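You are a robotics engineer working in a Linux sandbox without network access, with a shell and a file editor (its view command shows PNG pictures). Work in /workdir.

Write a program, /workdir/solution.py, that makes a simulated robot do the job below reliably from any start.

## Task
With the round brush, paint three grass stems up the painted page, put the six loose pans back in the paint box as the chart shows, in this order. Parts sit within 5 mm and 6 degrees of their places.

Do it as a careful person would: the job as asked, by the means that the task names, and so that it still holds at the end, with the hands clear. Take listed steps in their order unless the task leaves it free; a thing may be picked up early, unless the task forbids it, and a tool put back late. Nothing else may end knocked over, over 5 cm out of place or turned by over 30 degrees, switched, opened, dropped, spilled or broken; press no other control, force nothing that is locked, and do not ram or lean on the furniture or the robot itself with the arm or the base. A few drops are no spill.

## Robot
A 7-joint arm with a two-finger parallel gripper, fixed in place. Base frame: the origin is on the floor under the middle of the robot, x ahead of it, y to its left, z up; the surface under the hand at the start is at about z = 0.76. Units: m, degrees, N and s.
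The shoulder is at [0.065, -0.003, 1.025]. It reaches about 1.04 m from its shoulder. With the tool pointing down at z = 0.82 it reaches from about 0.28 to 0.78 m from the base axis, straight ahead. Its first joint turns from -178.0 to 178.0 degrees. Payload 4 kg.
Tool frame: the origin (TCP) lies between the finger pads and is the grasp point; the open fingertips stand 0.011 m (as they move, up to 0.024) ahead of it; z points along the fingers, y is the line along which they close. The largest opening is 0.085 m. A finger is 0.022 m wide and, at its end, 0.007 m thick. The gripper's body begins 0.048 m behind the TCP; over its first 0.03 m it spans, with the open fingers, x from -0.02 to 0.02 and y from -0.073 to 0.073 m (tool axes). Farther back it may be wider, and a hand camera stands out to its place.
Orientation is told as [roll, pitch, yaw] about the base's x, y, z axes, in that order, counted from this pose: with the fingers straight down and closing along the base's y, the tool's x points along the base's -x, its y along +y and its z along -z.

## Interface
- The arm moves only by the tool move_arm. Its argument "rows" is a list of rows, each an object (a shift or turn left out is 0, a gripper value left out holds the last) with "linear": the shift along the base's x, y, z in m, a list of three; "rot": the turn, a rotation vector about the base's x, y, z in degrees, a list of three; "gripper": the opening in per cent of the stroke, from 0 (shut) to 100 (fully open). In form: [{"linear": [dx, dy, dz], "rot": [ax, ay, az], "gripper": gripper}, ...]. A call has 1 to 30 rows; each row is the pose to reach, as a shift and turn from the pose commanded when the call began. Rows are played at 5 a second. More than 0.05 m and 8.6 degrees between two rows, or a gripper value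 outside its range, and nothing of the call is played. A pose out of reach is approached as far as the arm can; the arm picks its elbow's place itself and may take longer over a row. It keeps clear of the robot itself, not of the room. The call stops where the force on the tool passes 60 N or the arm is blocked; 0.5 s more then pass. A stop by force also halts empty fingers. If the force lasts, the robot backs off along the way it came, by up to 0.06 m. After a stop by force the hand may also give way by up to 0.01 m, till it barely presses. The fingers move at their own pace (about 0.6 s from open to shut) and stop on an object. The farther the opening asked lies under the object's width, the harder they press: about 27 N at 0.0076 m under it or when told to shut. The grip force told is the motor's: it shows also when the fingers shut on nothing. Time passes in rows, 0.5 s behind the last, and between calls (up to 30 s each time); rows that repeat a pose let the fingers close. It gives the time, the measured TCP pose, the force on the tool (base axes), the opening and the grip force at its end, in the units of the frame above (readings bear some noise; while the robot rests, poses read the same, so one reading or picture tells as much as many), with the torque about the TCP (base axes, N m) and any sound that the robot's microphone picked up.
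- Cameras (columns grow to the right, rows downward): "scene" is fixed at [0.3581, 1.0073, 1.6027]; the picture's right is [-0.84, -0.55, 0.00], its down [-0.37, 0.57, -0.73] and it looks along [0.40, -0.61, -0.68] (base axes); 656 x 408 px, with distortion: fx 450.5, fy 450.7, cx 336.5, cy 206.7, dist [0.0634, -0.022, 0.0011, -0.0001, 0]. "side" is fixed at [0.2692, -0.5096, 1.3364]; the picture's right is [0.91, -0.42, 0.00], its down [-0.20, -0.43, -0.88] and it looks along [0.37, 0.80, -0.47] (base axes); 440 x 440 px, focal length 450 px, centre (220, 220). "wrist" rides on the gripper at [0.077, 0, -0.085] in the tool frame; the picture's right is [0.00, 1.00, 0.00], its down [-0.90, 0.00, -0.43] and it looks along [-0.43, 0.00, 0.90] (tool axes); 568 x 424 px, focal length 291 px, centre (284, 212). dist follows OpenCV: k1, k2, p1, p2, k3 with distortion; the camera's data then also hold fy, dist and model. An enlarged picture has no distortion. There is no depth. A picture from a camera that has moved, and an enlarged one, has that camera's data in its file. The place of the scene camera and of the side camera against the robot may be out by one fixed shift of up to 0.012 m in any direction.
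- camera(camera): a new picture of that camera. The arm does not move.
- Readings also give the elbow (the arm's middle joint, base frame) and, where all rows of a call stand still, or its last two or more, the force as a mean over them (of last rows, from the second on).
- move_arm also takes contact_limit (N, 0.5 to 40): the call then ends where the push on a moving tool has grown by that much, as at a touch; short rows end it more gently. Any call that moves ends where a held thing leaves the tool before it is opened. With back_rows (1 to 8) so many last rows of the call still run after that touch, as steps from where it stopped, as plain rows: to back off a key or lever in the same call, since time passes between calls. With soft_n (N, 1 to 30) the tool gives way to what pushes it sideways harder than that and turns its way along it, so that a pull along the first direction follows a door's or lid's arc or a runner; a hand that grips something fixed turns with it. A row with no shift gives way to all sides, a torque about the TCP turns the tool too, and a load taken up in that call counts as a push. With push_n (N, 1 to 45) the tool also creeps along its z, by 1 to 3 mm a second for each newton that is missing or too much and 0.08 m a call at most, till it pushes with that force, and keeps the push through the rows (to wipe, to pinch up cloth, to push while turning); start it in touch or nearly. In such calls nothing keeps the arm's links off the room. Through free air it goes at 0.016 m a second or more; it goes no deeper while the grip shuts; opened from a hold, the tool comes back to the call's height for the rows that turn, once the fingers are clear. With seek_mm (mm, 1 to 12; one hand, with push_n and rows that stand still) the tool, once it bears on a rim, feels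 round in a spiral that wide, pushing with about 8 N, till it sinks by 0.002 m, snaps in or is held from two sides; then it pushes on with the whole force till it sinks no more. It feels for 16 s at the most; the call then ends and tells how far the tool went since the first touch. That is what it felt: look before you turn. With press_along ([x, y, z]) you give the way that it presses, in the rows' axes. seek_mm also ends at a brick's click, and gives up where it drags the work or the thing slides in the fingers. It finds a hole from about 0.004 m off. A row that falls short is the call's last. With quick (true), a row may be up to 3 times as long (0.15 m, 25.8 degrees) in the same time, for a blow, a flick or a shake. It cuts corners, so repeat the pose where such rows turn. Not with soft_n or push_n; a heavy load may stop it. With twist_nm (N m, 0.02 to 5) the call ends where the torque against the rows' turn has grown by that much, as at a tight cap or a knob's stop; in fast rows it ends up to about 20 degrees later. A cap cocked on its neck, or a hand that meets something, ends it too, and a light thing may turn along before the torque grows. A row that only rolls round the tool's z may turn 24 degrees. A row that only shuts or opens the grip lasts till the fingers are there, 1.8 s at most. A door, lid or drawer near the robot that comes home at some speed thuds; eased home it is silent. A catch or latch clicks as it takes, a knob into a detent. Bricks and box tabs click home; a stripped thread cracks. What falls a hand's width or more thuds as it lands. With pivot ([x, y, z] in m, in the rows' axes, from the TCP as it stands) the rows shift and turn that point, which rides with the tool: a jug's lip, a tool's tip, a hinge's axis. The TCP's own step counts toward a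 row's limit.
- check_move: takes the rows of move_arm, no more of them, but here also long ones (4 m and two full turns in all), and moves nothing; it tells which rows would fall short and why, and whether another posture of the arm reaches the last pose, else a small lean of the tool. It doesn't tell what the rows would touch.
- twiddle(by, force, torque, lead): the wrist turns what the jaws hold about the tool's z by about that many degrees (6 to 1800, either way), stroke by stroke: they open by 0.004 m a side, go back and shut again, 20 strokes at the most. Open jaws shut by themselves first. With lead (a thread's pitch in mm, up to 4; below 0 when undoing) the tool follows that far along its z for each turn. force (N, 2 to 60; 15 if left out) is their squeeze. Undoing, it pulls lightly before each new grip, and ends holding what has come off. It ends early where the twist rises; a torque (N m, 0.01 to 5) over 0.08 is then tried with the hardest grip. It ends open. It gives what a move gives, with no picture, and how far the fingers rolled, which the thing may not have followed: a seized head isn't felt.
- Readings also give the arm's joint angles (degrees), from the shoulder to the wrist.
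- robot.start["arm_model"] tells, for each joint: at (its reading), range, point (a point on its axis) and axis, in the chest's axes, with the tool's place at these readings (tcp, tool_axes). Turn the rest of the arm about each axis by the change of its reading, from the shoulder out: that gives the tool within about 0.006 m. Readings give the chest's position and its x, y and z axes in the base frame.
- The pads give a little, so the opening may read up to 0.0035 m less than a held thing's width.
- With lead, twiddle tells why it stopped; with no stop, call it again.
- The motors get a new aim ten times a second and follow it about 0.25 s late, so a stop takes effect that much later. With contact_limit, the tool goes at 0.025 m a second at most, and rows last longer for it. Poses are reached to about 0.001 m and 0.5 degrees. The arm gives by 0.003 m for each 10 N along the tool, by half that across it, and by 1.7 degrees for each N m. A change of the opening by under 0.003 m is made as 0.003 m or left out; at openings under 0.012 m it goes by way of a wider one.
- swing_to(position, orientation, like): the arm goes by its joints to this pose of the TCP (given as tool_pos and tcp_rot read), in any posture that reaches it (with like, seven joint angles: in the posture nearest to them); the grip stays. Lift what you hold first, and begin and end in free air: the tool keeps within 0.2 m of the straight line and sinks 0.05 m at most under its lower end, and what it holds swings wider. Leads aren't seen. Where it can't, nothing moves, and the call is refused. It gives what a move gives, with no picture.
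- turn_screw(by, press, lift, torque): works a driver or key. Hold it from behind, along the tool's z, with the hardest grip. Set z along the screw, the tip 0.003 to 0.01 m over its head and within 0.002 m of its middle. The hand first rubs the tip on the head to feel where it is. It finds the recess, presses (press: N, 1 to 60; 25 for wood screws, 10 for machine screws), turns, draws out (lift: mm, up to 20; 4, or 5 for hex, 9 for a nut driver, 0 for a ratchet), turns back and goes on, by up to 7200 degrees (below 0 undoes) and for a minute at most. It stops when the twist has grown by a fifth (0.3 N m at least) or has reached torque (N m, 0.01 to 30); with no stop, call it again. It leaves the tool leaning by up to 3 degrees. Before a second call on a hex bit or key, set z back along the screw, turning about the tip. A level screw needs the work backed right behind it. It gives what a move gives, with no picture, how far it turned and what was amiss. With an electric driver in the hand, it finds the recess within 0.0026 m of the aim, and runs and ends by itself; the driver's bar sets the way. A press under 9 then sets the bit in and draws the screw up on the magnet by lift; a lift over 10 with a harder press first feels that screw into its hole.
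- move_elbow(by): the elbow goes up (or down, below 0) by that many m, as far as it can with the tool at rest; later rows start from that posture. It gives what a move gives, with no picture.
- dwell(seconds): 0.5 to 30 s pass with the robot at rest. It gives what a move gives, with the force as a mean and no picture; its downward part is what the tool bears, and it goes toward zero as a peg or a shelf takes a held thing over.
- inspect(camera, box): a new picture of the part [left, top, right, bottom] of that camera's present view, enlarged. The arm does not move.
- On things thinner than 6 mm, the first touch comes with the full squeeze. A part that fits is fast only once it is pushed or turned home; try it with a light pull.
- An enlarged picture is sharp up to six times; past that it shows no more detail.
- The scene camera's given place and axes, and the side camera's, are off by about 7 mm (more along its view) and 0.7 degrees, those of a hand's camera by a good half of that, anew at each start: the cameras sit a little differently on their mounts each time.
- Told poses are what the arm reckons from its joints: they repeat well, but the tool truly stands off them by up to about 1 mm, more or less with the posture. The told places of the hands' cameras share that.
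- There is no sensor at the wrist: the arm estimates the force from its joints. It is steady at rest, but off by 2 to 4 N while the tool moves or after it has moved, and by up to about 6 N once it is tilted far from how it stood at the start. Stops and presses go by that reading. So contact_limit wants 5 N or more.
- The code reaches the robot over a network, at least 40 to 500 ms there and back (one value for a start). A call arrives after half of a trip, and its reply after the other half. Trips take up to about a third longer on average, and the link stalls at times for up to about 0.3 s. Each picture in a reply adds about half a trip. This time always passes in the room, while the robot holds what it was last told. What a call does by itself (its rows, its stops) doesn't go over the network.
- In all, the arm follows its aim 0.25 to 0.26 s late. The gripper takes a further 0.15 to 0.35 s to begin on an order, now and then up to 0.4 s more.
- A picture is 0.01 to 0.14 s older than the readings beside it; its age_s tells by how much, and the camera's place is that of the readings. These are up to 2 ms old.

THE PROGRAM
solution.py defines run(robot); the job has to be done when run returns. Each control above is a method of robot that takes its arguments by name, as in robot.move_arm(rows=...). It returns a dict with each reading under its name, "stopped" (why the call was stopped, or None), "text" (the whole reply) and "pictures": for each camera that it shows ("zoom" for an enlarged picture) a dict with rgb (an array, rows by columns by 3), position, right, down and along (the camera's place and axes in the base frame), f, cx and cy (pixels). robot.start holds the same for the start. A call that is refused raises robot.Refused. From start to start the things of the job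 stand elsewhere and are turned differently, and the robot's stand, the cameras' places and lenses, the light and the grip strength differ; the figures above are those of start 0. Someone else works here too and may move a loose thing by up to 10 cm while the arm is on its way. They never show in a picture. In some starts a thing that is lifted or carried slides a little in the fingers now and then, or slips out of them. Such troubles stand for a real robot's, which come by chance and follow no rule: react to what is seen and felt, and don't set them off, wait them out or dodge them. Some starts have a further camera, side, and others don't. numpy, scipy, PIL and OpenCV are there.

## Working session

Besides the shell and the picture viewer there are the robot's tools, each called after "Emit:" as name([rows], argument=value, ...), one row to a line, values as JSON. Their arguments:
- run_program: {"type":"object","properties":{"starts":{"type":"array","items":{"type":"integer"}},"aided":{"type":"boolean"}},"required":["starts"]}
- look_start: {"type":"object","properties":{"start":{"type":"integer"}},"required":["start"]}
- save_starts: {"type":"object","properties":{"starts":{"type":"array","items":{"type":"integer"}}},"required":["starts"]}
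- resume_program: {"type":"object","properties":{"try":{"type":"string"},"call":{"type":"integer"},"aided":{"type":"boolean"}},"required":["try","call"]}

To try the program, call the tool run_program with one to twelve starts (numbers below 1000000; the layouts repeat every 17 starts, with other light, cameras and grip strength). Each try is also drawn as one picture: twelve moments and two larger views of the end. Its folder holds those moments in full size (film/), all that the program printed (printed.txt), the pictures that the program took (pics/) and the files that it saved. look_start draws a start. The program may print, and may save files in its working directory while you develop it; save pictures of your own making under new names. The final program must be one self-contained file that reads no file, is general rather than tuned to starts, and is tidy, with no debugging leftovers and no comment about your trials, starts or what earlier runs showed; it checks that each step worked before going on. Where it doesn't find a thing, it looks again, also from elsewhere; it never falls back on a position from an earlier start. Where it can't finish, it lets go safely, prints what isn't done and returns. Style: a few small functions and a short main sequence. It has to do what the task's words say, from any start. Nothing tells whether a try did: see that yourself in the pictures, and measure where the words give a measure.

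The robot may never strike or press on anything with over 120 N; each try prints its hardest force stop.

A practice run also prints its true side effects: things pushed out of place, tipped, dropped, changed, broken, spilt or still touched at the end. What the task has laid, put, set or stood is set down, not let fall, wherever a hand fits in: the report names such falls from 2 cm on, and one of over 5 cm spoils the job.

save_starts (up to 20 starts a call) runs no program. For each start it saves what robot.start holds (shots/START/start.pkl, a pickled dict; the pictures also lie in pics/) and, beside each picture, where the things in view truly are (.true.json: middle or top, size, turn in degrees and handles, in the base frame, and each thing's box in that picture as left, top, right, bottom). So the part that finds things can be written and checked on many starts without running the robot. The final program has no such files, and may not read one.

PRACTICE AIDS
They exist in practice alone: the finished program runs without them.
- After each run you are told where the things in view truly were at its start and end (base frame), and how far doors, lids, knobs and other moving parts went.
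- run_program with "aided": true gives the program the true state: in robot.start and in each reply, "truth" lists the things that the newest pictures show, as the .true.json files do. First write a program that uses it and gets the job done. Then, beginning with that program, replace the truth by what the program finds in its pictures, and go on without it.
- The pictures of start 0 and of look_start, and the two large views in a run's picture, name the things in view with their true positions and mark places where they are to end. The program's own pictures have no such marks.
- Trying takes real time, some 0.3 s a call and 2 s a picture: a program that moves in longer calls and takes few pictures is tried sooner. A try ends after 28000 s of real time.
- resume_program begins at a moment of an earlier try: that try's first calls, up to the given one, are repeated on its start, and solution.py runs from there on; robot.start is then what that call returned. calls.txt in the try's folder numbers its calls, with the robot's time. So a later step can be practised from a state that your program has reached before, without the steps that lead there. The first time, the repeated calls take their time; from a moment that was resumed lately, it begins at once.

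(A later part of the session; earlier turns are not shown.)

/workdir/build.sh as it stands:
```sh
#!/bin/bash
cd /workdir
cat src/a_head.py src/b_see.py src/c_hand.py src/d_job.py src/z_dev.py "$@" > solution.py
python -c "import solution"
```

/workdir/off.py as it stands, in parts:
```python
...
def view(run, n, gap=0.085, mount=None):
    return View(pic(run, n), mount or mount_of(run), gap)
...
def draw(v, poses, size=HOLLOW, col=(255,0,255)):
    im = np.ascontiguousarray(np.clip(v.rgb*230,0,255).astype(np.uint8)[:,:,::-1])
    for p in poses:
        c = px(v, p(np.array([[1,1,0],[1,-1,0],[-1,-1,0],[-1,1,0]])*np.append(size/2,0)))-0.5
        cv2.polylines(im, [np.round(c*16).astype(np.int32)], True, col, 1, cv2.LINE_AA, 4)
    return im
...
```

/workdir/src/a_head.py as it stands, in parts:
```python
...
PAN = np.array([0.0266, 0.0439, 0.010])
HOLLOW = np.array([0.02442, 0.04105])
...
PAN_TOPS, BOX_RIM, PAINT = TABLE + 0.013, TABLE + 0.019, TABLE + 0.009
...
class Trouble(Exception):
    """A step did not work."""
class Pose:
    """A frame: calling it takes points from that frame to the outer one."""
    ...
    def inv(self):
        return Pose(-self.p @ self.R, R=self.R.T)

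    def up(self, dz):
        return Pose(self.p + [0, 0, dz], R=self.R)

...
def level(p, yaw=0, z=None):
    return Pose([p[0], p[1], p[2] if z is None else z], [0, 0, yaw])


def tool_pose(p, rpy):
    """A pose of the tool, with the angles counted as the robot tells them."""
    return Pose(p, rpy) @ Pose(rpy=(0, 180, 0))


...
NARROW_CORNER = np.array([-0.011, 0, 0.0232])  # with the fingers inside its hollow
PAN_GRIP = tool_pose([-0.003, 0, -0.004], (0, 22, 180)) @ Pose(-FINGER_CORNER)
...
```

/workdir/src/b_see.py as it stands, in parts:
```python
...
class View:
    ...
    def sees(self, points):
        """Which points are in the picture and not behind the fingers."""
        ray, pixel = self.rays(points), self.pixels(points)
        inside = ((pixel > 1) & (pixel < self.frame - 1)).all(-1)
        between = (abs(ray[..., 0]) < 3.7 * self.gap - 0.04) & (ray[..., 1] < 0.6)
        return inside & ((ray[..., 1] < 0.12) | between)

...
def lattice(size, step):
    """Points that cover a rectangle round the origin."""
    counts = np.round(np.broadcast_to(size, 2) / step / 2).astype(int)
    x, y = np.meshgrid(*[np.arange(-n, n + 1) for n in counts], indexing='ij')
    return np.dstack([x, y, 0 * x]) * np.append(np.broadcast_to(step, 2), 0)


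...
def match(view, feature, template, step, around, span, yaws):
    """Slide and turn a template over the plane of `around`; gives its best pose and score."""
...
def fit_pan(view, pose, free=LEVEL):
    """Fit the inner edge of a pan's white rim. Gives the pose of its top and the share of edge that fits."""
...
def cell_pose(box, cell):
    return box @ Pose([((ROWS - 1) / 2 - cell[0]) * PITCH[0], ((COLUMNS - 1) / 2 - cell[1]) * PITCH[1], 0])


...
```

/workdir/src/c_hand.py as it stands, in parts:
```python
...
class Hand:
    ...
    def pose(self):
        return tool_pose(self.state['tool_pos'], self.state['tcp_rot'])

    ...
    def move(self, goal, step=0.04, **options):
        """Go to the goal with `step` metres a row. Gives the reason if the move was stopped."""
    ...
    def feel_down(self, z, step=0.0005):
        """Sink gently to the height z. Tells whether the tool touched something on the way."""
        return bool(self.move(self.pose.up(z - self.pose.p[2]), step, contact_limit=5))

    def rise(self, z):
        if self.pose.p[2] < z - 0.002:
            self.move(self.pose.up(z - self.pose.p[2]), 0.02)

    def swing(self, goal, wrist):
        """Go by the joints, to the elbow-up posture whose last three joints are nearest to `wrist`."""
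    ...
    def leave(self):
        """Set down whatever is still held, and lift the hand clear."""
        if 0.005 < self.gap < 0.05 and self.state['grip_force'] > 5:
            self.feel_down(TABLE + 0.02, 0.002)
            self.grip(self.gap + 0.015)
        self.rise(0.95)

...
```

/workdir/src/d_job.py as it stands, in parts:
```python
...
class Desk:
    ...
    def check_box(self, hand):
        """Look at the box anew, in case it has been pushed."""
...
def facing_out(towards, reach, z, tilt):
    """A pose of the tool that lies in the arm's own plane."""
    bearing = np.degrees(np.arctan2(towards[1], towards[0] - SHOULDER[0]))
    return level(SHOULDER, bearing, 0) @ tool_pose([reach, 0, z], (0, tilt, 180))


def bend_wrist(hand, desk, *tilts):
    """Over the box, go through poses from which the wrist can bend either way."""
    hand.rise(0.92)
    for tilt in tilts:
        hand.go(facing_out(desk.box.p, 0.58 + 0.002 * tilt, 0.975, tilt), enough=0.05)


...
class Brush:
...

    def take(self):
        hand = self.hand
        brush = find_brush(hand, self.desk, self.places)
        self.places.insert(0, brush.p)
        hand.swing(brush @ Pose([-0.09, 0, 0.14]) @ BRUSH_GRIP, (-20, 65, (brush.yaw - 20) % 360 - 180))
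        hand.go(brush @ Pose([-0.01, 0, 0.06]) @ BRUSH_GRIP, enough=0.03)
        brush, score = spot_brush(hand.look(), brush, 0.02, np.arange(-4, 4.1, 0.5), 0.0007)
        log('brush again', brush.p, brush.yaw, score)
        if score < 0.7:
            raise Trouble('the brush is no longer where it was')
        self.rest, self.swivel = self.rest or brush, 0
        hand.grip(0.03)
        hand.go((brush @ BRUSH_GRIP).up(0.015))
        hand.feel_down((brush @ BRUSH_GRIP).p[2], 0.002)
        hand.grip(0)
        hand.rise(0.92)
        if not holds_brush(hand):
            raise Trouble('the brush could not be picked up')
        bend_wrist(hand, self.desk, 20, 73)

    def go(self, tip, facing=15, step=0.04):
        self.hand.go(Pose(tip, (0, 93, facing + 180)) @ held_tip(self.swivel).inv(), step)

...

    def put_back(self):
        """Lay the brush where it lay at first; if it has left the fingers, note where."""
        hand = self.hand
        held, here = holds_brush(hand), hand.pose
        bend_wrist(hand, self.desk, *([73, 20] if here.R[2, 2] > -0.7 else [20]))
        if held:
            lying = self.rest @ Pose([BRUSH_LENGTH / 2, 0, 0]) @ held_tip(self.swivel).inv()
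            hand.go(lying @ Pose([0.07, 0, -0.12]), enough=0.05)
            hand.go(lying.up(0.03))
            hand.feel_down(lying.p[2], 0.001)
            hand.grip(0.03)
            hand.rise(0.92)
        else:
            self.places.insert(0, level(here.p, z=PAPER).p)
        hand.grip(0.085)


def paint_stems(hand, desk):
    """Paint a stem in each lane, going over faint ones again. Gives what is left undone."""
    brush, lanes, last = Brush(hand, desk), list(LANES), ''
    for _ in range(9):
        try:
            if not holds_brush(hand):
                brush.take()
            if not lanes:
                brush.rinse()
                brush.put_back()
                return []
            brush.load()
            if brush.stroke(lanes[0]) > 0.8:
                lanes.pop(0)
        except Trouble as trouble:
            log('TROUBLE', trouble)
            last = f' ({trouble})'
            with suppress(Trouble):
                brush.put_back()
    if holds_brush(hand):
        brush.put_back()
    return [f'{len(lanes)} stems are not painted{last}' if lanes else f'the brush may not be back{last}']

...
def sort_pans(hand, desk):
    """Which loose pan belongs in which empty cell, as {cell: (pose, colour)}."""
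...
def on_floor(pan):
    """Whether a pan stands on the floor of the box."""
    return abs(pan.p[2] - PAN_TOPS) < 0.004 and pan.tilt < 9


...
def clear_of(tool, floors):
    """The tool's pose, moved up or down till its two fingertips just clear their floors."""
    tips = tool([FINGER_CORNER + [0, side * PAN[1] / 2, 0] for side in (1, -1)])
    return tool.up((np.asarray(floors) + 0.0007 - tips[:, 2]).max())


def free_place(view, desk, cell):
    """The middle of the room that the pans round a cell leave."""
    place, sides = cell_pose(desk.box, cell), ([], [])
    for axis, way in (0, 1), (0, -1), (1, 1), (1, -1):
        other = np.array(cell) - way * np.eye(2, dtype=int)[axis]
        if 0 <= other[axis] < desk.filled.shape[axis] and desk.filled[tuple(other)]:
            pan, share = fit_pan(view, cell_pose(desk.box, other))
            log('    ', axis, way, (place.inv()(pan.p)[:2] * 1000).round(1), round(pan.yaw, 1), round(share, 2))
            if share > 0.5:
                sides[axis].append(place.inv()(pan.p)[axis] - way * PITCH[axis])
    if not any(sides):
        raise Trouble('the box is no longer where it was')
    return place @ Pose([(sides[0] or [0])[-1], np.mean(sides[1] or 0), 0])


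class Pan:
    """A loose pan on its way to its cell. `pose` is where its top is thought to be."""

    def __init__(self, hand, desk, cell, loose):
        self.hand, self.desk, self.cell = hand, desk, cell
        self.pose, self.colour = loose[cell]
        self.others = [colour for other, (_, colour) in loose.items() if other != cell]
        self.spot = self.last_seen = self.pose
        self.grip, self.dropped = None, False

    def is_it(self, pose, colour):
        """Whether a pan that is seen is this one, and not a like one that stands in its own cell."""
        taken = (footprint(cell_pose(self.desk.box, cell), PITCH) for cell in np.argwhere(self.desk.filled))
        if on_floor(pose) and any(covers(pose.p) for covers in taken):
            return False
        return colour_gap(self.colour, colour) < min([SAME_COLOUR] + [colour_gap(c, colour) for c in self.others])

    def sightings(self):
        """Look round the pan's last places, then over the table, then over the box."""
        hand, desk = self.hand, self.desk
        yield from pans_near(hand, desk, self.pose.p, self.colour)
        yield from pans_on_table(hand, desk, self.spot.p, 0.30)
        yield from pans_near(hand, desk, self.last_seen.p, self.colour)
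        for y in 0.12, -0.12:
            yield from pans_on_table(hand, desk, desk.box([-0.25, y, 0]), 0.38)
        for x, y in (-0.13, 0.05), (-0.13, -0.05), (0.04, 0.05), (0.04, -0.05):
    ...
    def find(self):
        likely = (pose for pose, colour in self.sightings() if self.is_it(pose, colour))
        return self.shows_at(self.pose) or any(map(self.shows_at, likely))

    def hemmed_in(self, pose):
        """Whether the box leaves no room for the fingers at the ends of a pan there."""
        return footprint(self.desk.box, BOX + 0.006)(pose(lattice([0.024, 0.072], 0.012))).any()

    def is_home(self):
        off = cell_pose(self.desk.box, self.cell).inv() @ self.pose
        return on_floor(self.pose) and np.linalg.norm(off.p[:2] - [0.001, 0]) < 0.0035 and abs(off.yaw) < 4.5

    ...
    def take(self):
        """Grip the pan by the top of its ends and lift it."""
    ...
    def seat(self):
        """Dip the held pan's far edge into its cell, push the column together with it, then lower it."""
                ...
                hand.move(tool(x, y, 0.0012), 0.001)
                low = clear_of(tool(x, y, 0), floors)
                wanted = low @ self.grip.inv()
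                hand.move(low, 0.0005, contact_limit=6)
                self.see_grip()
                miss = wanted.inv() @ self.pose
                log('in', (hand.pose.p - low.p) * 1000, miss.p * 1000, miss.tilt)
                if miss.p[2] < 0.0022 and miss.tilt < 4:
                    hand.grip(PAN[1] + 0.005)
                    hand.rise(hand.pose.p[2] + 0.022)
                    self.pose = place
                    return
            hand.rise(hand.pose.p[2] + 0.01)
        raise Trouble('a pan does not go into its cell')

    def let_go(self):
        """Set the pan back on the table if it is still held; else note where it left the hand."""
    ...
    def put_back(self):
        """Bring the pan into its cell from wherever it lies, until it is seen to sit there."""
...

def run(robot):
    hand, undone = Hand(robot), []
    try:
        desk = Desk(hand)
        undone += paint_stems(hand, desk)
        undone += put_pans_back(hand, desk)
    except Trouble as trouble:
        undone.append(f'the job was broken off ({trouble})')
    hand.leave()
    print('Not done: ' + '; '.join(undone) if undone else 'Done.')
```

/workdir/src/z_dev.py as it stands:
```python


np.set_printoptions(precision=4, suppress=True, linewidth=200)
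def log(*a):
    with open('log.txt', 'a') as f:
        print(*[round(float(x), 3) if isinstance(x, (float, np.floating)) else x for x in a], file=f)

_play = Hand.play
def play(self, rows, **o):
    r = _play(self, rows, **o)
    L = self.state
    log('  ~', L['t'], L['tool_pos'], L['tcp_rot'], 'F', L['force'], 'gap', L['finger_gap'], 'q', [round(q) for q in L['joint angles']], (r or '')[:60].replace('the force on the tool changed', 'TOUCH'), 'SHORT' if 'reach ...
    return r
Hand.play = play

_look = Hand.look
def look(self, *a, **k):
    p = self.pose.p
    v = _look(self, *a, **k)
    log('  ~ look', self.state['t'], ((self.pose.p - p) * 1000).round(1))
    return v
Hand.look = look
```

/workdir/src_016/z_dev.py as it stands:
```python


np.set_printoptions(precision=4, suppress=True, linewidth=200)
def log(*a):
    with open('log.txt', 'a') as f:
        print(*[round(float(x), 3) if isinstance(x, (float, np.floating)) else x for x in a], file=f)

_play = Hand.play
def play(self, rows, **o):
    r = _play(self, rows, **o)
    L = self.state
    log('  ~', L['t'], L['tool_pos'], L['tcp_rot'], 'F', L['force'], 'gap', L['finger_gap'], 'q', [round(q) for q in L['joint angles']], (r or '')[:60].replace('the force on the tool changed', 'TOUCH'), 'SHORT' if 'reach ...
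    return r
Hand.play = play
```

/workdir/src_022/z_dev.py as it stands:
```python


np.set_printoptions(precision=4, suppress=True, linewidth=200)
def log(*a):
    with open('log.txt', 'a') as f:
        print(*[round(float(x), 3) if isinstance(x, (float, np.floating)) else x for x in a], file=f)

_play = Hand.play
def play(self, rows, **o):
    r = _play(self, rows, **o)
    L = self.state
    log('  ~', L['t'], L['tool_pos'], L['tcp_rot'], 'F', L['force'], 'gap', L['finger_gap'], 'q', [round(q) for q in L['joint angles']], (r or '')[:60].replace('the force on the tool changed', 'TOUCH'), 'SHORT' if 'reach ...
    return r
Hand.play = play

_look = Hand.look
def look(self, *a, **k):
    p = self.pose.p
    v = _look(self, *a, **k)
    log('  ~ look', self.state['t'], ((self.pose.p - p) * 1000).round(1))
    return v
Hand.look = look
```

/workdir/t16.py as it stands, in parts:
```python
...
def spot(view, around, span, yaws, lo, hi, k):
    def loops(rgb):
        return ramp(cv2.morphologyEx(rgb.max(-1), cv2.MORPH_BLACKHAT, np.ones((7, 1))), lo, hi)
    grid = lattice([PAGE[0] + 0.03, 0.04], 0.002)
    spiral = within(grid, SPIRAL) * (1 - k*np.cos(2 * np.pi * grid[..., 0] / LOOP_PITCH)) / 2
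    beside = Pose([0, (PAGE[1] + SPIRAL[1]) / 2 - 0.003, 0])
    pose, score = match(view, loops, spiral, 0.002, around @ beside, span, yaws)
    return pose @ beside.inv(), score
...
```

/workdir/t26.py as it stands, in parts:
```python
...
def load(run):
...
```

View /workdir/m.png

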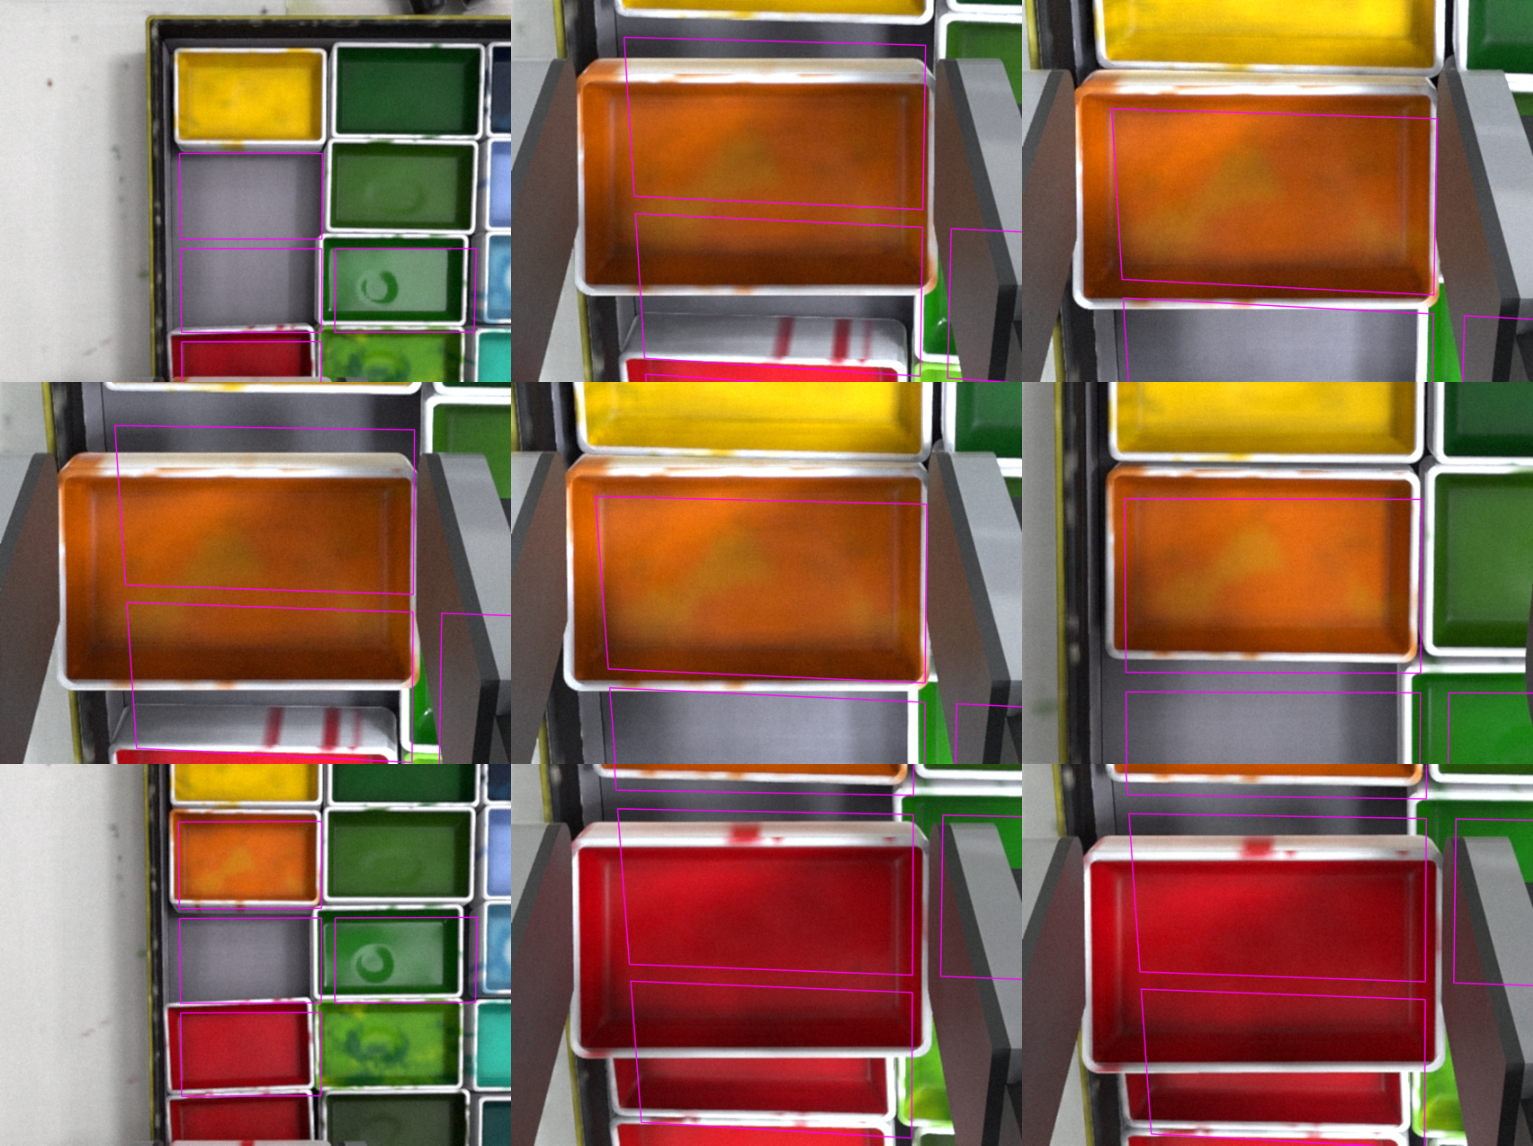

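```bash
cd /workdir && cat > t30.py <<'E'
from t26 import *
run='028_start72'
d=load(run); box=d['box']
def fit2(v,p):
    return max((fit_pan(v,p@Pose([0.001,dy,0])) for dy in (0,0.003,-0.003)),key=lambda f:f[1])
for n,iz,p in d['ns']:
    if not (160<n<320) : continue
    v=view(run,n,0.043); out=[]
    for q in (1,1),(2,1),(3,1),(4,1),(3,0),(4,0):
        pl=cell_pose(box,q)
        if v.sees(pl(lattice(HOLLOW,HOLLOW/2))).all():
            f,s=fit2(v,pl); o=pl.inv()@f
            if s>0.4: out.append((q,(o.p[:2]*1000).round(1).tolist(),round(o.yaw,1),round(s,2)))
    if out: print(n,*out)
ims=[cv2.resize(draw(view(run,n,0.043),[cell_pose(box,q) for q in [(1,1),(2,1),(3,1),(4,1)]]),None,fx=0.9,fy=0.9) for n in (234,236,242,248,257,259,269,274,284)]
cv2.imwrite('m.png',np.vstack([np.hstack(ims[k:k+3]) for k in (0,3,6)]))
E
python t30.py | sed 's/np.float64//g'; awk '/^cell 2 2/{c=1} /^cell 1 0/{c=0} c' runs/028_start72/log.txt | cut -c1-170
```

```text
170 ((4, 1), [0.3, 1.2], (0.0), np.float32(0.96)) ((4, 0), [0.2, 1.6], (-0.1), np.float32(1.0))
234 ((1, 1), [2.8, -1.5], (-0.3), np.float32(0.93)) ((2, 1), [3.4, -0.8], (-0.4), np.float32(1.0)) ((3, 1), [3.9, 1.4], (-0.3), np.float32(0.96))
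257 ((2, 1), [2.7, 2.7], (-0.3), np.float32(1.0)) ((3, 1), [3.0, 2.9], (-0.1), np.float32(0.96)) ((4, 1), [3.4, 0.7], (-0.2), np.float32(0.93))
284 ((1, 1), [2.9, 1.4], (-0.9), np.float32(0.96)) ((2, 1), [3.2, 3.6], (-0.3), np.float32(1.0))
316 ((1, 1), [2.9, 2.2], (-0.3), np.float32(0.93)) ((2, 1), [2.4, 5.1], (0.5), np.float32(1.0)) ((3, 1), [2.9, 4.6], (0.5), np.float32(1.0)) ((3, 0), [2.5, 3.5], (2.2), np.float32(1.0))
cell 2 2
  ~ 386.5 [0.5104, 0.3796, 0.8304] [0.3, 21.8, -101.6] F [0.7, -1.1, -0.1] gap 0.056 q [16, 45, -27, 92, 7, 30, 40]   
  ~ 387.6 [0.51, 0.3795, 0.8302] [0.1, 21.8, -101.7] F [0.8, -1.4, 0.2] gap 0.056 q [16, 45, -27, 92, 6, 30, 40]   
  ~ look 387.6 [0. 0. 0.]
pan [0.5106 0.3817 0.77  ] 77.646 0.0 1.0 6.35
  ~ 388.7 [0.5109, 0.3806, 0.7983] [-0.2, 22.2, -102.4] F [1.3, -0.3, 0.6] gap 0.056 q [16, 48, -26, 93, 7, 26, 40]   
  ~ 390.1 [0.5106, 0.3804, 0.7908] [-0.2, 22.2, -102.3] F [1.3, -1.3, -0.1] gap 0.056 q [16, 49, -26, 94, 7, 25, 40]   
take [-0.1456  0.2593 -0.5622]
  ~ 391.6 [0.5107, 0.3803, 0.7897] [-0.2, 22.2, -102.3] F [1.8, -2.1, -0.1] gap 0.044 q [16, 49, -26, 94, 7, 24, 40]   
  ~ 392.6 [0.5102, 0.3801, 0.8165] [-0.2, 22.2, -102.4] F [-0.9, -2.2, 0.3] gap 0.044 q [16, 46, -26, 93, 7, 28, 40]   
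  ~ 395.4 [0.6636, 0.1581, 0.8153] [-0.6, 22.1, 174.5] F [-0.4, -0.5, 1.3] gap 0.044 q [30, 45, 18, 92, -11, 25, -15]   
  ~ look 395.4 [0. 0. 0.]
     0 1 [28.1 -0.3] -5.4 1.0
     1 1 [ 3.3 44.2] -5.8 1.0
     1 -1 [  1.  -45.5] -5.6 1.0
  ~ 396.7 [0.7337, 0.1502, 0.8114] [0.0, 9.9, 174.8] F [0.8, 0.3, 1.0] gap 0.044 q [18, 58, 10, 58, -6, 56, -15]   
  ~ look 396.7 [0. 0. 0.]
held [ 1.9  -0.95 -0.6 ] [-0.2  1.3 -0.1] 1.0
  ~ 397.6 [0.7309, 0.1512, 0.8092] [-0.3, 11.6, 174.2] F [-1.6, 0.0, -0.3] gap 0.044 q [19, 56, 10, 62, -7, 52, -16]   
  ~ 398.4 [0.7313, 0.1513, 0.8087] [-0.3, 11.5, 174.2] F [-0.4, 0.2, 0.4] gap 0.044 q [19, 56, 10, 61, -7, 52, -16]   
  ~ 401.5 [0.7319, 0.1515, 0.8025] [-0.2, 11.5, 174.8] F [2.5, -0.7, 0.1] gap 0.044 q [19, 57, 10, 62, -6, 51, -16]   
dip False [ 0.4771 -0.1389  0.1775]
  ~ 402.9 [0.7355, 0.1519, 0.8023] [-0.2, 11.4, 174.3] F [-0.7, -2.3, -0.7] gap 0.044 q [19, 58, 10, 60, -7, 52, -16]   
  ~ 405.6 [0.7354, 0.151, 0.7979] [-0.2, 11.4, 174.3] F [0.2, 0.2, 2.4] gap 0.044 q [19, 58, 10, 60, -7, 51, -16]   
  ~ look 405.6 [0. 0. 0.]
held [ 2.05 -0.67 -0.11] [-0.2  1.3 -0.1] 0.964
in [-0.104  -0.2458  0.5881] [-0.0457  0.0255  1.0533] 0.117
  ~ 407.3 [0.7356, 0.1506, 0.7967] [-0.1, 10.9, 174.3] F [0.9, -0.6, 1.5] gap 0.05 q [18, 58, 10, 60, -7, 52, -16]   
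  ~ 408.3 [0.7355, 0.1505, 0.8189] [-0.1, 10.9, 174.3] F [-0.2, 0.4, 0.9] gap 0.05 q [18, 57, 10, 59, -6, 55, -16]   
  ~ 409.4 [0.7295, 0.1511, 0.8337] [0.3, 22.3, 174.8] F [1.1, -0.5, -0.7] gap 0.05 q [24, 50, 14, 76, -4, 35, -19]   
  ~ 411.0 [0.7295, 0.1511, 0.8335] [0.3, 22.2, 174.8] F [1.2, -1.1, -0.4] gap 0.056 q [24, 50, 14, 76, -4, 35, -19]   
  ~ look 411.0 [0. 0. 0.]
pan [0.7324 0.1506 0.7734] -5.918 0.621 1.0 8.823
cell 3 2
  ~ 414.6 [0.5016, 0.1281, 0.8298] [-0.2, 22.3, -85.5] F [0.9, -2.7, 0.0] gap 0.056 q [-28, 47, -46, 103, 15, 41, 76]   
  ~ 415.8 [0.5021, 0.1283, 0.8297] [-0.4, 22.2, -85.7] F [0.5, -2.3, 0.1] gap 0.056 q [-27, 47, -46, 102, 15, 41, 75]   
  ~ look 415.8 [0. 0. 0.]
pan [0.5017 0.1294 0.77  ] 95.707 0.0 0.929 9.081
  ~ 417.0 [0.5009, 0.1285, 0.7988] [0.2, 21.9, -84.3] F [0.6, -2.1, 0.3] gap 0.056 q [-26, 50, -44, 104, 17, 37, 76]   
  ~ 418.5 [0.5018, 0.1288, 0.7899] [0.2, 21.9, -84.3] F [0.9, -2.2, 2.2] gap 0.056 q [-26, 51, -43, 104, 18, 36, 76]   
take [0.213  0.0325 0.5534]
  ~ 420.3 [0.5018, 0.1287, 0.7899] [0.2, 21.9, -84.3] F [0.3, -1.2, 1.6] gap 0.044 q [-26, 51, -43, 104, 18, 36, 76]   
  ~ 421.4 [0.5016, 0.1289, 0.8168] [0.2, 21.9, -84.3] F [1.2, -1.7, 1.9] gap 0.044 q [-27, 48, -45, 103, 16, 39, 76]   
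  ~ 424.5 [0.6377, 0.1599, 0.8155] [0.5, 21.8, 174.5] F [0.9, 0.3, -0.9] gap 0.044 q [33, 43, 21, 96, -11, 23, -17]   
  ~ look 424.5 [0. 0. 0.]
     0 1 [28.7 -1. ] -5.8 1.0
     0 -1 [-26.3  -0.3] -5.3 1.0
     1 1 [ 3.  47.9] -5.6 0.96
     1 -1 [  0.8 -44.9] -5.7 1.0
  ~ 425.8 [0.7062, 0.1559, 0.8104] [0.1, 9.9, 174.7] F [1.4, -0.8, -0.1] gap 0.044 q [20, 54, 11, 66, -7, 51, -16]   
  ~ look 425.8 [0. 0. 0.]
held [ 1.25 -0.62 -0.5 ] [ 0.2  0.7 -0.1] 0.929
  ~ 426.8 [0.7063, 0.1558, 0.81] [0.0, 10.7, 174.6] F [1.6, -0.5, 0.2] gap 0.044 q [20, 54, 11, 67, -7, 50, -16]   
  ~ 427.5 [0.7052, 0.1556, 0.808] [0.0, 10.6, 174.6] F [-0.6, -0.4, -0.2] gap 0.044 q [20, 54, 11, 67, -7, 50, -16]   
  ~ 428.3 [0.7053, 0.1567, 0.8077] [0.5, 10.7, 174.7] F [-0.5, 1.2, 0.0] gap 0.044 q [21, 54, 11, 67, -6, 50, -17]   
  ~ 429.0 [0.7051, 0.1557, 0.809] [-0.1, 11.1, 174.6] F [0.3, -1.5, -0.5] gap 0.044 q [20, 54, 11, 68, -7, 49, -16]   
  ~ 429.8 [0.7052, 0.1567, 0.8074] [0.0, 10.6, 174.6] F [-0.1, -1.8, -0.6] gap 0.044 q [20, 54, 11, 67, -7, 50, -16]   
  ~ 432.6 [0.7049, 0.1567, 0.803] [0.0, 10.6, 174.6] F [0.2, -1.7, -0.1] gap 0.044 q [20, 54, 11, 67, -7, 49, -16]   
dip False [-0.4871  0.5655  0.9174]
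  ~ 434.1 [0.71, 0.1553, 0.8016] [0.5, 10.7, 174.7] F [-0.7, 0.0, 0.8] gap 0.044 q [20, 55, 11, 66, -6, 50, -16]   
  ~ 436.5 [0.71, 0.1561, 0.798] [-0.1, 10.7, 174.6] F [-0.1, -0.4, 2.4] gap 0.044 q [20, 55, 11, 66, -7, 49, -16]   
  ~ look 436.5 [0. 0. 0.]
held [ 1.23 -0.68 -0.53] [ 0.2  0.8 -0.1] 0.964
in [0.5318 0.3587 0.7749] [0.3021 0.4395 0.8274] 0.285
  ~ 438.2 [0.7099, 0.1561, 0.7979] [0.0, 10.7, 174.6] F [-0.1, 0.0, 1.3] gap 0.049 q [20, 55, 11, 66, -7, 49, -16]   
  ~ 439.1 [0.7093, 0.1559, 0.8198] [-0.1, 10.7, 174.6] F [1.0, -2.7, -0.4] gap 0.049 q [20, 54, 11, 66, -6, 51, -16]   
  ~ 440.2 [0.7032, 0.156, 0.8334] [0.3, 21.8, 174.7] F [0.4, -0.1, -0.1] gap 0.049 q [26, 47, 15, 82, -4, 32, -20]   
  ~ 441.8 [0.703, 0.1562, 0.8334] [0.3, 21.8, 174.7] F [0.8, -0.5, 0.3] gap 0.056 q [26, 47, 15, 82, -4, 32, -20]   
  ~ look 441.8 [0. 0. 0.]
pan [0.706  0.1558 0.7731] -5.448 0.331 0.964 11.836
```

View /workdir/m.png

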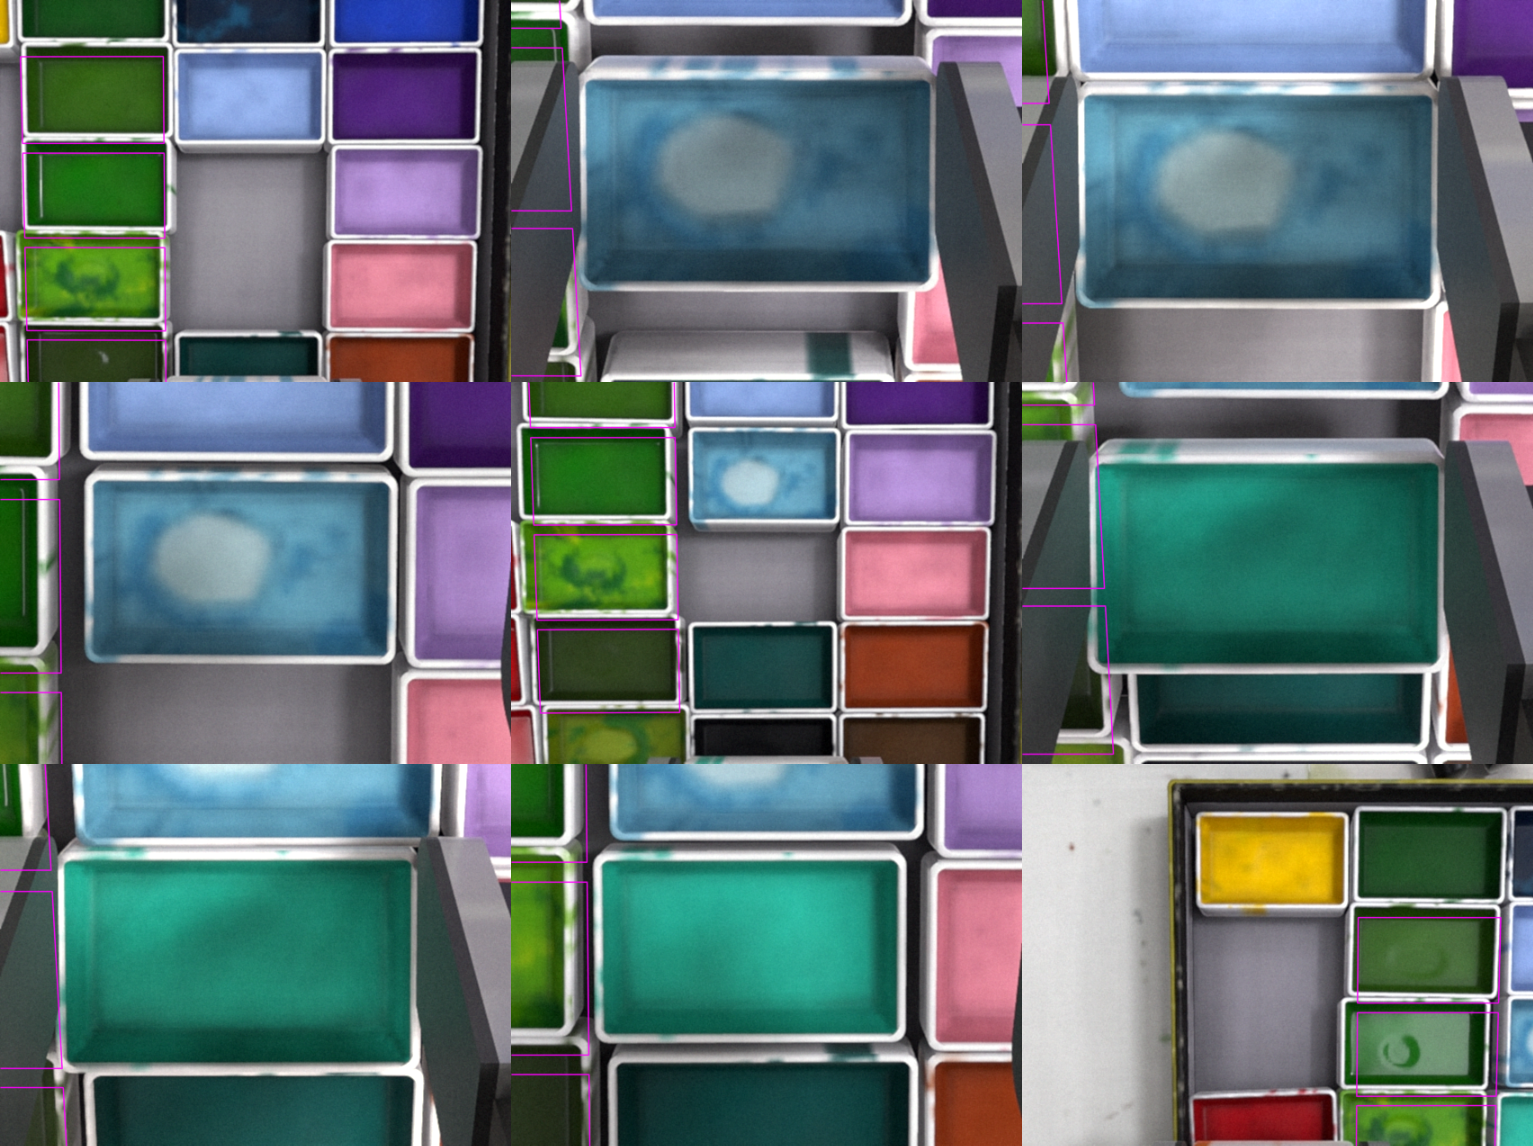

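```bash
cd /workdir && cat > t31.py <<'E'
import glob,re,sys,numpy as np
def nums(s): return [float(v) for v in re.findall(r'-?\d+\.?\d*(?:e-?\d+)?', s)]
pat=sys.argv[1:] or ['runs/01[6-9]*','runs/02*']
for d in sorted(sum([glob.glob(p) for p in pat],[])):
    try: L=open(d+'/log.txt').read().splitlines()
    except: continue
    if any('DROP' in l for l in L): continue
    cell=None; out={}; F=None
    for l in L:
        if l.startswith('cell'): cell=tuple(int(x) for x in nums(l)); out[cell]={}
        elif cell and re.match(r' +1 -?1 \[',l):
            x=nums(l); out[cell].setdefault(('y',x[1]),(round(x[3]-45*x[1],1) if x[5]>.5 else None))
        elif '~' in l and 'F [' in l: F=nums(l.split('F [')[1])[2]
        elif cell and l.startswith('in '): out[cell]['z']=round(nums(l)[2],1); out[cell]['F']=F
    if len(out)==6: print(d[5:],'(2,1)y',out[(2,0)].get(('y',-1)),'(1,1)y',out[(1,0)].get(('y',-1)),'z',[o.get('z') for o in out.values()],'F',[o.get('F') for o in out.values()])
E
python t31.py
```

```text
019_start12 (2,1)y -0.2 (1,1)y -0.5 z [0.3, 0.3, 0.3, 0.1, 0.4, 1.2] F [4.4, 3.3, 2.3, 2.7, 1.2, 1.7]
019_start13 (2,1)y -0.6 (1,1)y -1.0 z [0.6, 0.6, 0.5, 6.1, 0.4, 1.3] F [2.3, 3.0, 4.5, 2.3, 1.7, 0.7]
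019_start14 (2,1)y 1.6 (1,1)y 0.3 z [0.7, 5.3, 0.6, 0.5, 0.7, 0.7] F [1.9, 1.5, 4.2, 2.6, 1.4, 2.8]
019_start15 (2,1)y 0.2 (1,1)y -1.0 z [0.3, 0.7, 0.6, 0.3, 0.2, 0.2] F [4.3, 2.1, 2.2, 1.8, 1.5, 2.1]
019_start16 (2,1)y 0.9 (1,1)y -0.4 z [0.4, 0.3, 0.5, -0.3, 0.6, 6.3] F [-0.1, 1.1, -0.9, 1.7, -0.2, 0.5]
020_start13 (2,1)y -0.3 (1,1)y -1.1 z [0.4, 0.6, 0.4, 0.5, 0.6, 0.2] F [0.7, 1.5, 2.5, -0.6, 0.1, 1.1]
020_start14 (2,1)y -0.8 (1,1)y -0.7 z [0.6, 1.0, 0.5, 1.0, 0.8, 0.8] F [0.8, 0.5, 2.4, -0.4, 0.1, 2.0]
020_start16 (2,1)y 0.1 (1,1)y -0.6 z [1.0, 0.5, 0.3, 0.6, None, -0.3] F [-1.4, -0.8, -1.1, -0.8, None, -0.2]
022_start11 (2,1)y None (1,1)y None z [None, None, None, None, None, None] F [None, None, None, None, None, None]
022_start14 (2,1)y None (1,1)y None z [None, None, None, None, 1.3, None] F [None, None, None, None, 2.4, None]
022_start2 (2,1)y None (1,1)y None z [None, None, None, None, 0.4, None] F [None, None, None, None, 1.0, None]
022_start5 (2,1)y None (1,1)y None z [None, None, None, None, None, 4.8] F [None, None, None, None, None, 11.0]
024_start11 (2,1)y -0.3 (1,1)y -0.8 z [0.1, 0.0, 0.3, 0.8, 0.4, 0.8] F [-0.6, -1.9, -2.9, 1.7, 0.1, -1.6]
024_start14 (2,1)y -0.3 (1,1)y -1.0 z [0.7, 0.4, 0.9, 1.2, 2.2, 1.0] F [2.3, 3.6, 1.5, 0.8, 4.7, 3.2]
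024_start2 (2,1)y -0.5 (1,1)y -1.1 z [0.2, None, 0.6, -0.0, -0.1, 2.0] F [1.9, None, 3.3, 1.7, 0.1, 4.7]
024_start5 (2,1)y -0.2 (1,1)y -0.9 z [0.4, 0.6, 0.2, 0.3, 0.7, 0.1] F [0.7, -0.5, 0.1, 1.0, 1.6, 0.1]
028_start34 (2,1)y -1.1 (1,1)y -1.6 z [0.6, -0.6, 0.1, 0.3, 0.2, -0.1] F [2.4, 3.0, 2.9, 0.8, 0.8, 1.1]
028_start53 (2,1)y 1.4 (1,1)y None z [0.6, 0.5, 0.6, 0.3, None, 0.6] F [-0.1, 0.4, 0.3, 0.4, None, 0.7]
028_start72 (2,1)y None (1,1)y 1.4 z [0.6, 0.6, 0.6, 0.8, 0.4, None] F [0.4, -0.5, 2.4, 2.4, 3.1, None]
028_start91 (2,1)y 0.3 (1,1)y -0.7 z [-0.2, 0.2, 0.0, -0.1, 1.0, 0.2] F [0.8, -0.1, -0.8, 3.2, 0.5, 0.0]
```

```bash
cd /workdir && cp -r src src_028 && grep -h 'gap 0.0\(2[5-9]\|3[0-3]\)' runs/025_*/log.txt runs/028_start53/log.txt | grep -o 'gap [0-9.]*' | sort | uniq -c; python - <<'E'
import glob,re,numpy as np
def nums(s): return [float(v) for v in re.findall(r'-?\d+\.?\d*(?:e-?\d+)?', s)]
T=[]
for d in glob.glob('runs/02[4-8]*'):
    L=[l for l in open(d+'/log.txt') if '~' not in l]
    for a,b in zip(L,L[1:]+['cell']):
        if a.startswith('pan ') and b.startswith('cell'): T.append(nums(a))
T=np.array(T); T=T[abs(T[:,3]+5.3)<5]; print(len(T),'tilt',np.sort(T[:,4])[-8:],'z',np.sort(T[:,2])[[0,1,2,-3,-2,-1]],'yaw',np.sort(T[:,3])[[0,1,2,-3,-2,-1]])
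E
python - <<'E'
s=open('/workdir/src/d_job.py').read()
def rep(a,b):
    global s
    assert s.count(a)==1,a
    s=s.replace(a,b)
rep("np.asarray(floors) + 0.0007","np.asarray(floors) + 0.0012")
a=s.index("def free_place"); b=s.index("class Pan:")
s=s[:a]+'''def free_place(view, desk, cell):
    """The middle of the room that the pans round a cell leave."""
    off = {}
    for side, step in ('far', (-1, 0)), ('near', (1, 0)), ('left', (0, -1)), ('right', (0, 1)):
        other = np.add(cell, step)
        if other.tolist() in np.argwhere(desk.filled).tolist():
            place = cell_pose(desk.box, other)
            pan, share = max((fit_pan(view, place @ Pose([0.001, y, 0])) for y in (0, 0.003, -0.003)),
                             key=lambda found: found[1])
            log('    ', side, (place.inv()(pan.p)[:2] * 1000).round(1), round(pan.yaw, 1), round(share, 2))
            if share > 0.5:
                off[side] = place.inv()(pan.p)[0 if step[0] else 1]
    if not off:
        raise Trouble('the box is no longer where it was')
    left, right = off.get('left', 0.0015), off.get('right', -0.0015)
    if left < right - 0.0012:
        raise Trouble('the pans beside a cell leave too little room')
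    return cell_pose(desk.box, cell) @ Pose([off.get('near', off.get('far', 0) - 0.002), (left + right) / 2, 0])


def unwind(hand, desk):
    """Go back to the plain posture if the wrist has flipped over or the elbow has wandered aside."""
    joints = hand.state['joint angles']
    if max(abs(joints[2]), abs(joints[4])) > 60 or joints[5] < 0:
        log('unwind', joints)
        hand.rise(1.0)
        hand.swing(facing_out(desk.box.p, 0.58, 1.0, 0), (0, 70, -20))


def reach_into(hand, hollow):
    """Put the fingertips into a hollow and spread them. Gives the tool's pose in the hollow's frame."""
    dip = max(0, np.degrees(np.arcsin(-hollow.R[2, 0])))
    tool = hollow @ tool_pose([-0.009 + dip / 6000, 0, -0.003], (0, 22 + dip, 180)) @ Pose(-NARROW_CORNER)
    hand.grip(0.018)
    hand.go(tool.up(0.01), 0.02)
    hand.feel_down(tool.p[2], 0.001)
    hand.grip(0.033)
    return hollow.inv() @ hand.pose


def draw_out(hand):
    hand.grip(0.018)
    hand.rise(hand.pose.p[2] + 0.03)


'''+s[b:]
a=s.index("    def is_home(self):"); b=s.index("    def take(self):\n        \"\"\"Grip the pan")
s=s[:a]+'''    def sits_within(self, metres, degrees):
        off = cell_pose(self.desk.box, self.cell).inv() @ self.pose
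        log('off', (off.p * 1000).round(1), off.yaw, off.tilt)
        return on_floor(self.pose) and np.linalg.norm(off.p) < metres and max(abs(off.yaw), off.tilt) < degrees

    def nudge(self):
        """Shift the pan to the middle of its cell."""
        log('nudge')
        grip = reach_into(self.hand, level(self.pose.p, self.pose.yaw, PAN_TOPS))
        self.pose = cell_pose(self.desk.box, self.cell)
        self.hand.move(self.pose @ grip, 0.001, contact_limit=8)
        draw_out(self.hand)

    def make_room(self):
        """Push back the pans at the sides of the empty cell."""
        log('make room')
        reach_into(self.hand, cell_pose(self.desk.box, self.cell) @ Pose([0.004, 0, -0.002]))
        draw_out(self.hand)

    def lift_out(self):
        """Take the pan from inside its hollow, where nothing is in the way, and set it on the table."""
        hand = self.hand
        while self.hemmed_in(self.spot):
            self.spot = Pose([-0.02, 0, 0]) @ self.spot
        grip = reach_into(hand, self.pose)
        hand.rise(hand.pose.p[2] + max(0.015, BOX_RIM + 0.028 - self.pose.p[2]))
        hand.go(level(self.spot.p, self.spot.yaw, BOX_RIM + 0.028) @ grip, 0.03)
        hand.go((self.spot @ grip).up(0.01), 0.02)
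        hand.feel_down((self.spot @ grip).p[2], 0.001)
        draw_out(hand)
        self.pose, self.dropped = self.spot, False

'''+s[b:]
rep("hand.grip(PAN[1] + 0.005)","hand.grip(PAN[1] + 0.003)")
a=s.index("    def put_back(self):\n        \"\"\"Bring the pan"); b=s.index("def run(robot)")
s=s[:a]+'''    def put_back(self):
        """Bring the pan into its cell from wherever it lies, until it is seen to sit there."""
        log('cell', *self.cell)
        self.desk.filled[self.cell] = False
        for _ in range(12):
            try:
                unwind(self.hand, self.desk)
                if not self.find():
                    return
                if self.sits_within(0.0028, 4.5):
                    self.desk.filled[self.cell] = True
                    return
                if self.sits_within(0.008, 12):
                    self.nudge()
                elif self.dropped or self.hemmed_in(self.pose):
                    self.lift_out()
                else:
                    self.take()
                    self.seat()
            except Trouble:
                log('TROUBLE', __import__('sys').exc_info()[1])
                with suppress(Trouble):
                    self.let_go()
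                    self.desk.check_box(self.hand)
                    if not self.dropped:
                        self.make_room()


def put_pans_back(hand, desk):
    """Fill the near gaps first, each from its far end, then go over all once more. Gives what is left undone."""
    bend_wrist(hand, desk, 20)
    loose = sort_pans(hand, desk)
    cells = sorted(loose, key=lambda cell: (-desk.filled[:cell[0], cell[1]].sum(), cell[1], cell[0]))
    for pan in 2 * [Pan(hand, desk, cell, loose) for cell in cells]:
        pan.put_back()
    return [f'the pan of row {row + 1}, column {column + 1} is not in' for row, column in np.argwhere(~desk.filled)]


'''+s[b:]
open('/workdir/src/d_job.py','w').write(s)
E
cat dev_pans.py; ./build.sh dev_pans.py
```

```text
     66 gap 0.033
63 tilt [ 2.477  2.617  2.677  2.829  3.201  3.371  3.499 17.651] z [0.7726 0.7726 0.7727 0.7738 0.7739 0.7833] yaw [-7.62  -7.06  -6.907 -4.829 -4.554 -4.231]

def paint_stems(hand, desk):
    return []
```

```bash
cd /workdir && cat dev_inner.py; grep -l 'inner\|grip_force' runs/02*/log.txt | head; grep -h -i 'inner' runs/02[1-3]*/log.txt | head -40
```

```text
def run(robot):
    hand = Hand(robot); desk = Desk(hand)
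    bend_wrist(hand, desk, 20)
    pans = sort_pans(hand, desk)
    for k, (cell, (pan, colour)) in enumerate(list(pans.items())[:4]):
        depth, want = [(0.003, 0.032), (0.003, 0.036), (0.002, 0.032), (0.0035, 0.030)][k]
        try:
            pan = study_pan(hand, desk, pan, colour)
        except Trouble:
            pan = study_pan(hand, desk, find_pan(hand, desk, pan.p, colour), colour)
        G = tool_pose([-0.003, 0, -depth], (0, 22, 180)) @ Pose([0.011, 0, -0.0232])
        hand.grip(0.02)
        hand.go((pan @ G).up(0.008), 0.02)
        t = hand.feel_down((pan @ G).p[2], 0.001)
        log('inner', t, ((pan @ G).inv() @ hand.pose).p * 1000, hand.gap)
        hand.grip(want)
        log('opened', hand.gap, hand.state['grip_force'], hand.state['text'][:300])
        g = pan.inv() @ hand.pose
        hand.rise(hand.pose.p[2] + 0.015)
        log('lifted', hand.gap, hand.state['grip_force'])
        for j in range(2):
            guess = hand.pose @ g.inv()
            seen, share = fit_pan(hand.look(guess, [0.045, 0.06]), guess, LYING)
            log('seen', guess.inv()(seen.p) * 1000, seen.tilt, share, [t['centre'] for t in hand.state['truth'] if 'pan' in t['name'] and np.linalg.norm(np.array(t['centre']) - guess.p) < 0.025])
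            hand.move(Pose(hand.pose.p + [-0.06 * (1 - 2 * j), 0, 0], R=hand.pose.R))
        hand.feel_down((pan @ G).p[2], 0.001)
        hand.grip(0.02)
        hand.rise(0.85)
runs/023_start2/log.txt
inner False [-0.0214  0.3583 -0.622 ] 0.02
inner False [-0.2174  0.3785 -0.3776] 0.02
inner False [-0.0067  0.3368  0.2468] 0.02
inner False [ 0.126  -0.119   0.3004] 0.02
```

```bash
cd /workdir && grep -v '~' runs/023_start2/log.txt | grep -A4 '^inner' | cut -c1-330
```

```text
inner False [-0.0214  0.3583 -0.622 ] 0.02
opened 0.033 0.1 t: 60.2
tool_pos: [0.4805, 0.1311, 0.7931]
tcp_rot: [-0.1, 22.0, -86.5]
force: [2.1, -0.3, 2.4]
--
inner False [-0.2174  0.3785 -0.3776] 0.02
opened 0.037 0.0 t: 81.6
tool_pos: [0.46, 0.3253, 0.7929]
tcp_rot: [-0.2, 22.0, -68.5]
force: [1.4, -1.1, 1.9]
--
inner False [-0.0067  0.3368  0.2468] 0.02
opened 0.033 0.1 t: 111.5
tool_pos: [0.3982, 0.395, 0.7933]
tcp_rot: [-0.2, 22.3, -113.8]
force: [2.8, -0.3, 2.1]
--
inner False [ 0.126  -0.119   0.3004] 0.02
opened 0.03 0.1 t: 134.0
tool_pos: [0.4513, 0.1912, 0.7922]
tcp_rot: [0.3, 22.2, -107.8]
force: [1.9, 1.1, 1.7]
```

```bash
cd /workdir && cat > dev_crowd.py <<'E'

def paint_stems(hand, desk):
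    bend_wrist(hand, desk, 20)
    for cell, dy in ((2, 1), 0.005), ((5, 0), -0.004):
        p = cell_pose(desk.box, cell)
        hand.go((p @ PAN_GRIP).up(0.04))
        g = reach_into(hand, p)
        hand.move(p @ Pose([0, dy, 0]) @ g, 0.001)
        draw_out(hand)
    hand.rise(0.9); hand.grip(0.085)
    return []
E
./build.sh dev_crowd.py
```

```text
(no output)
```

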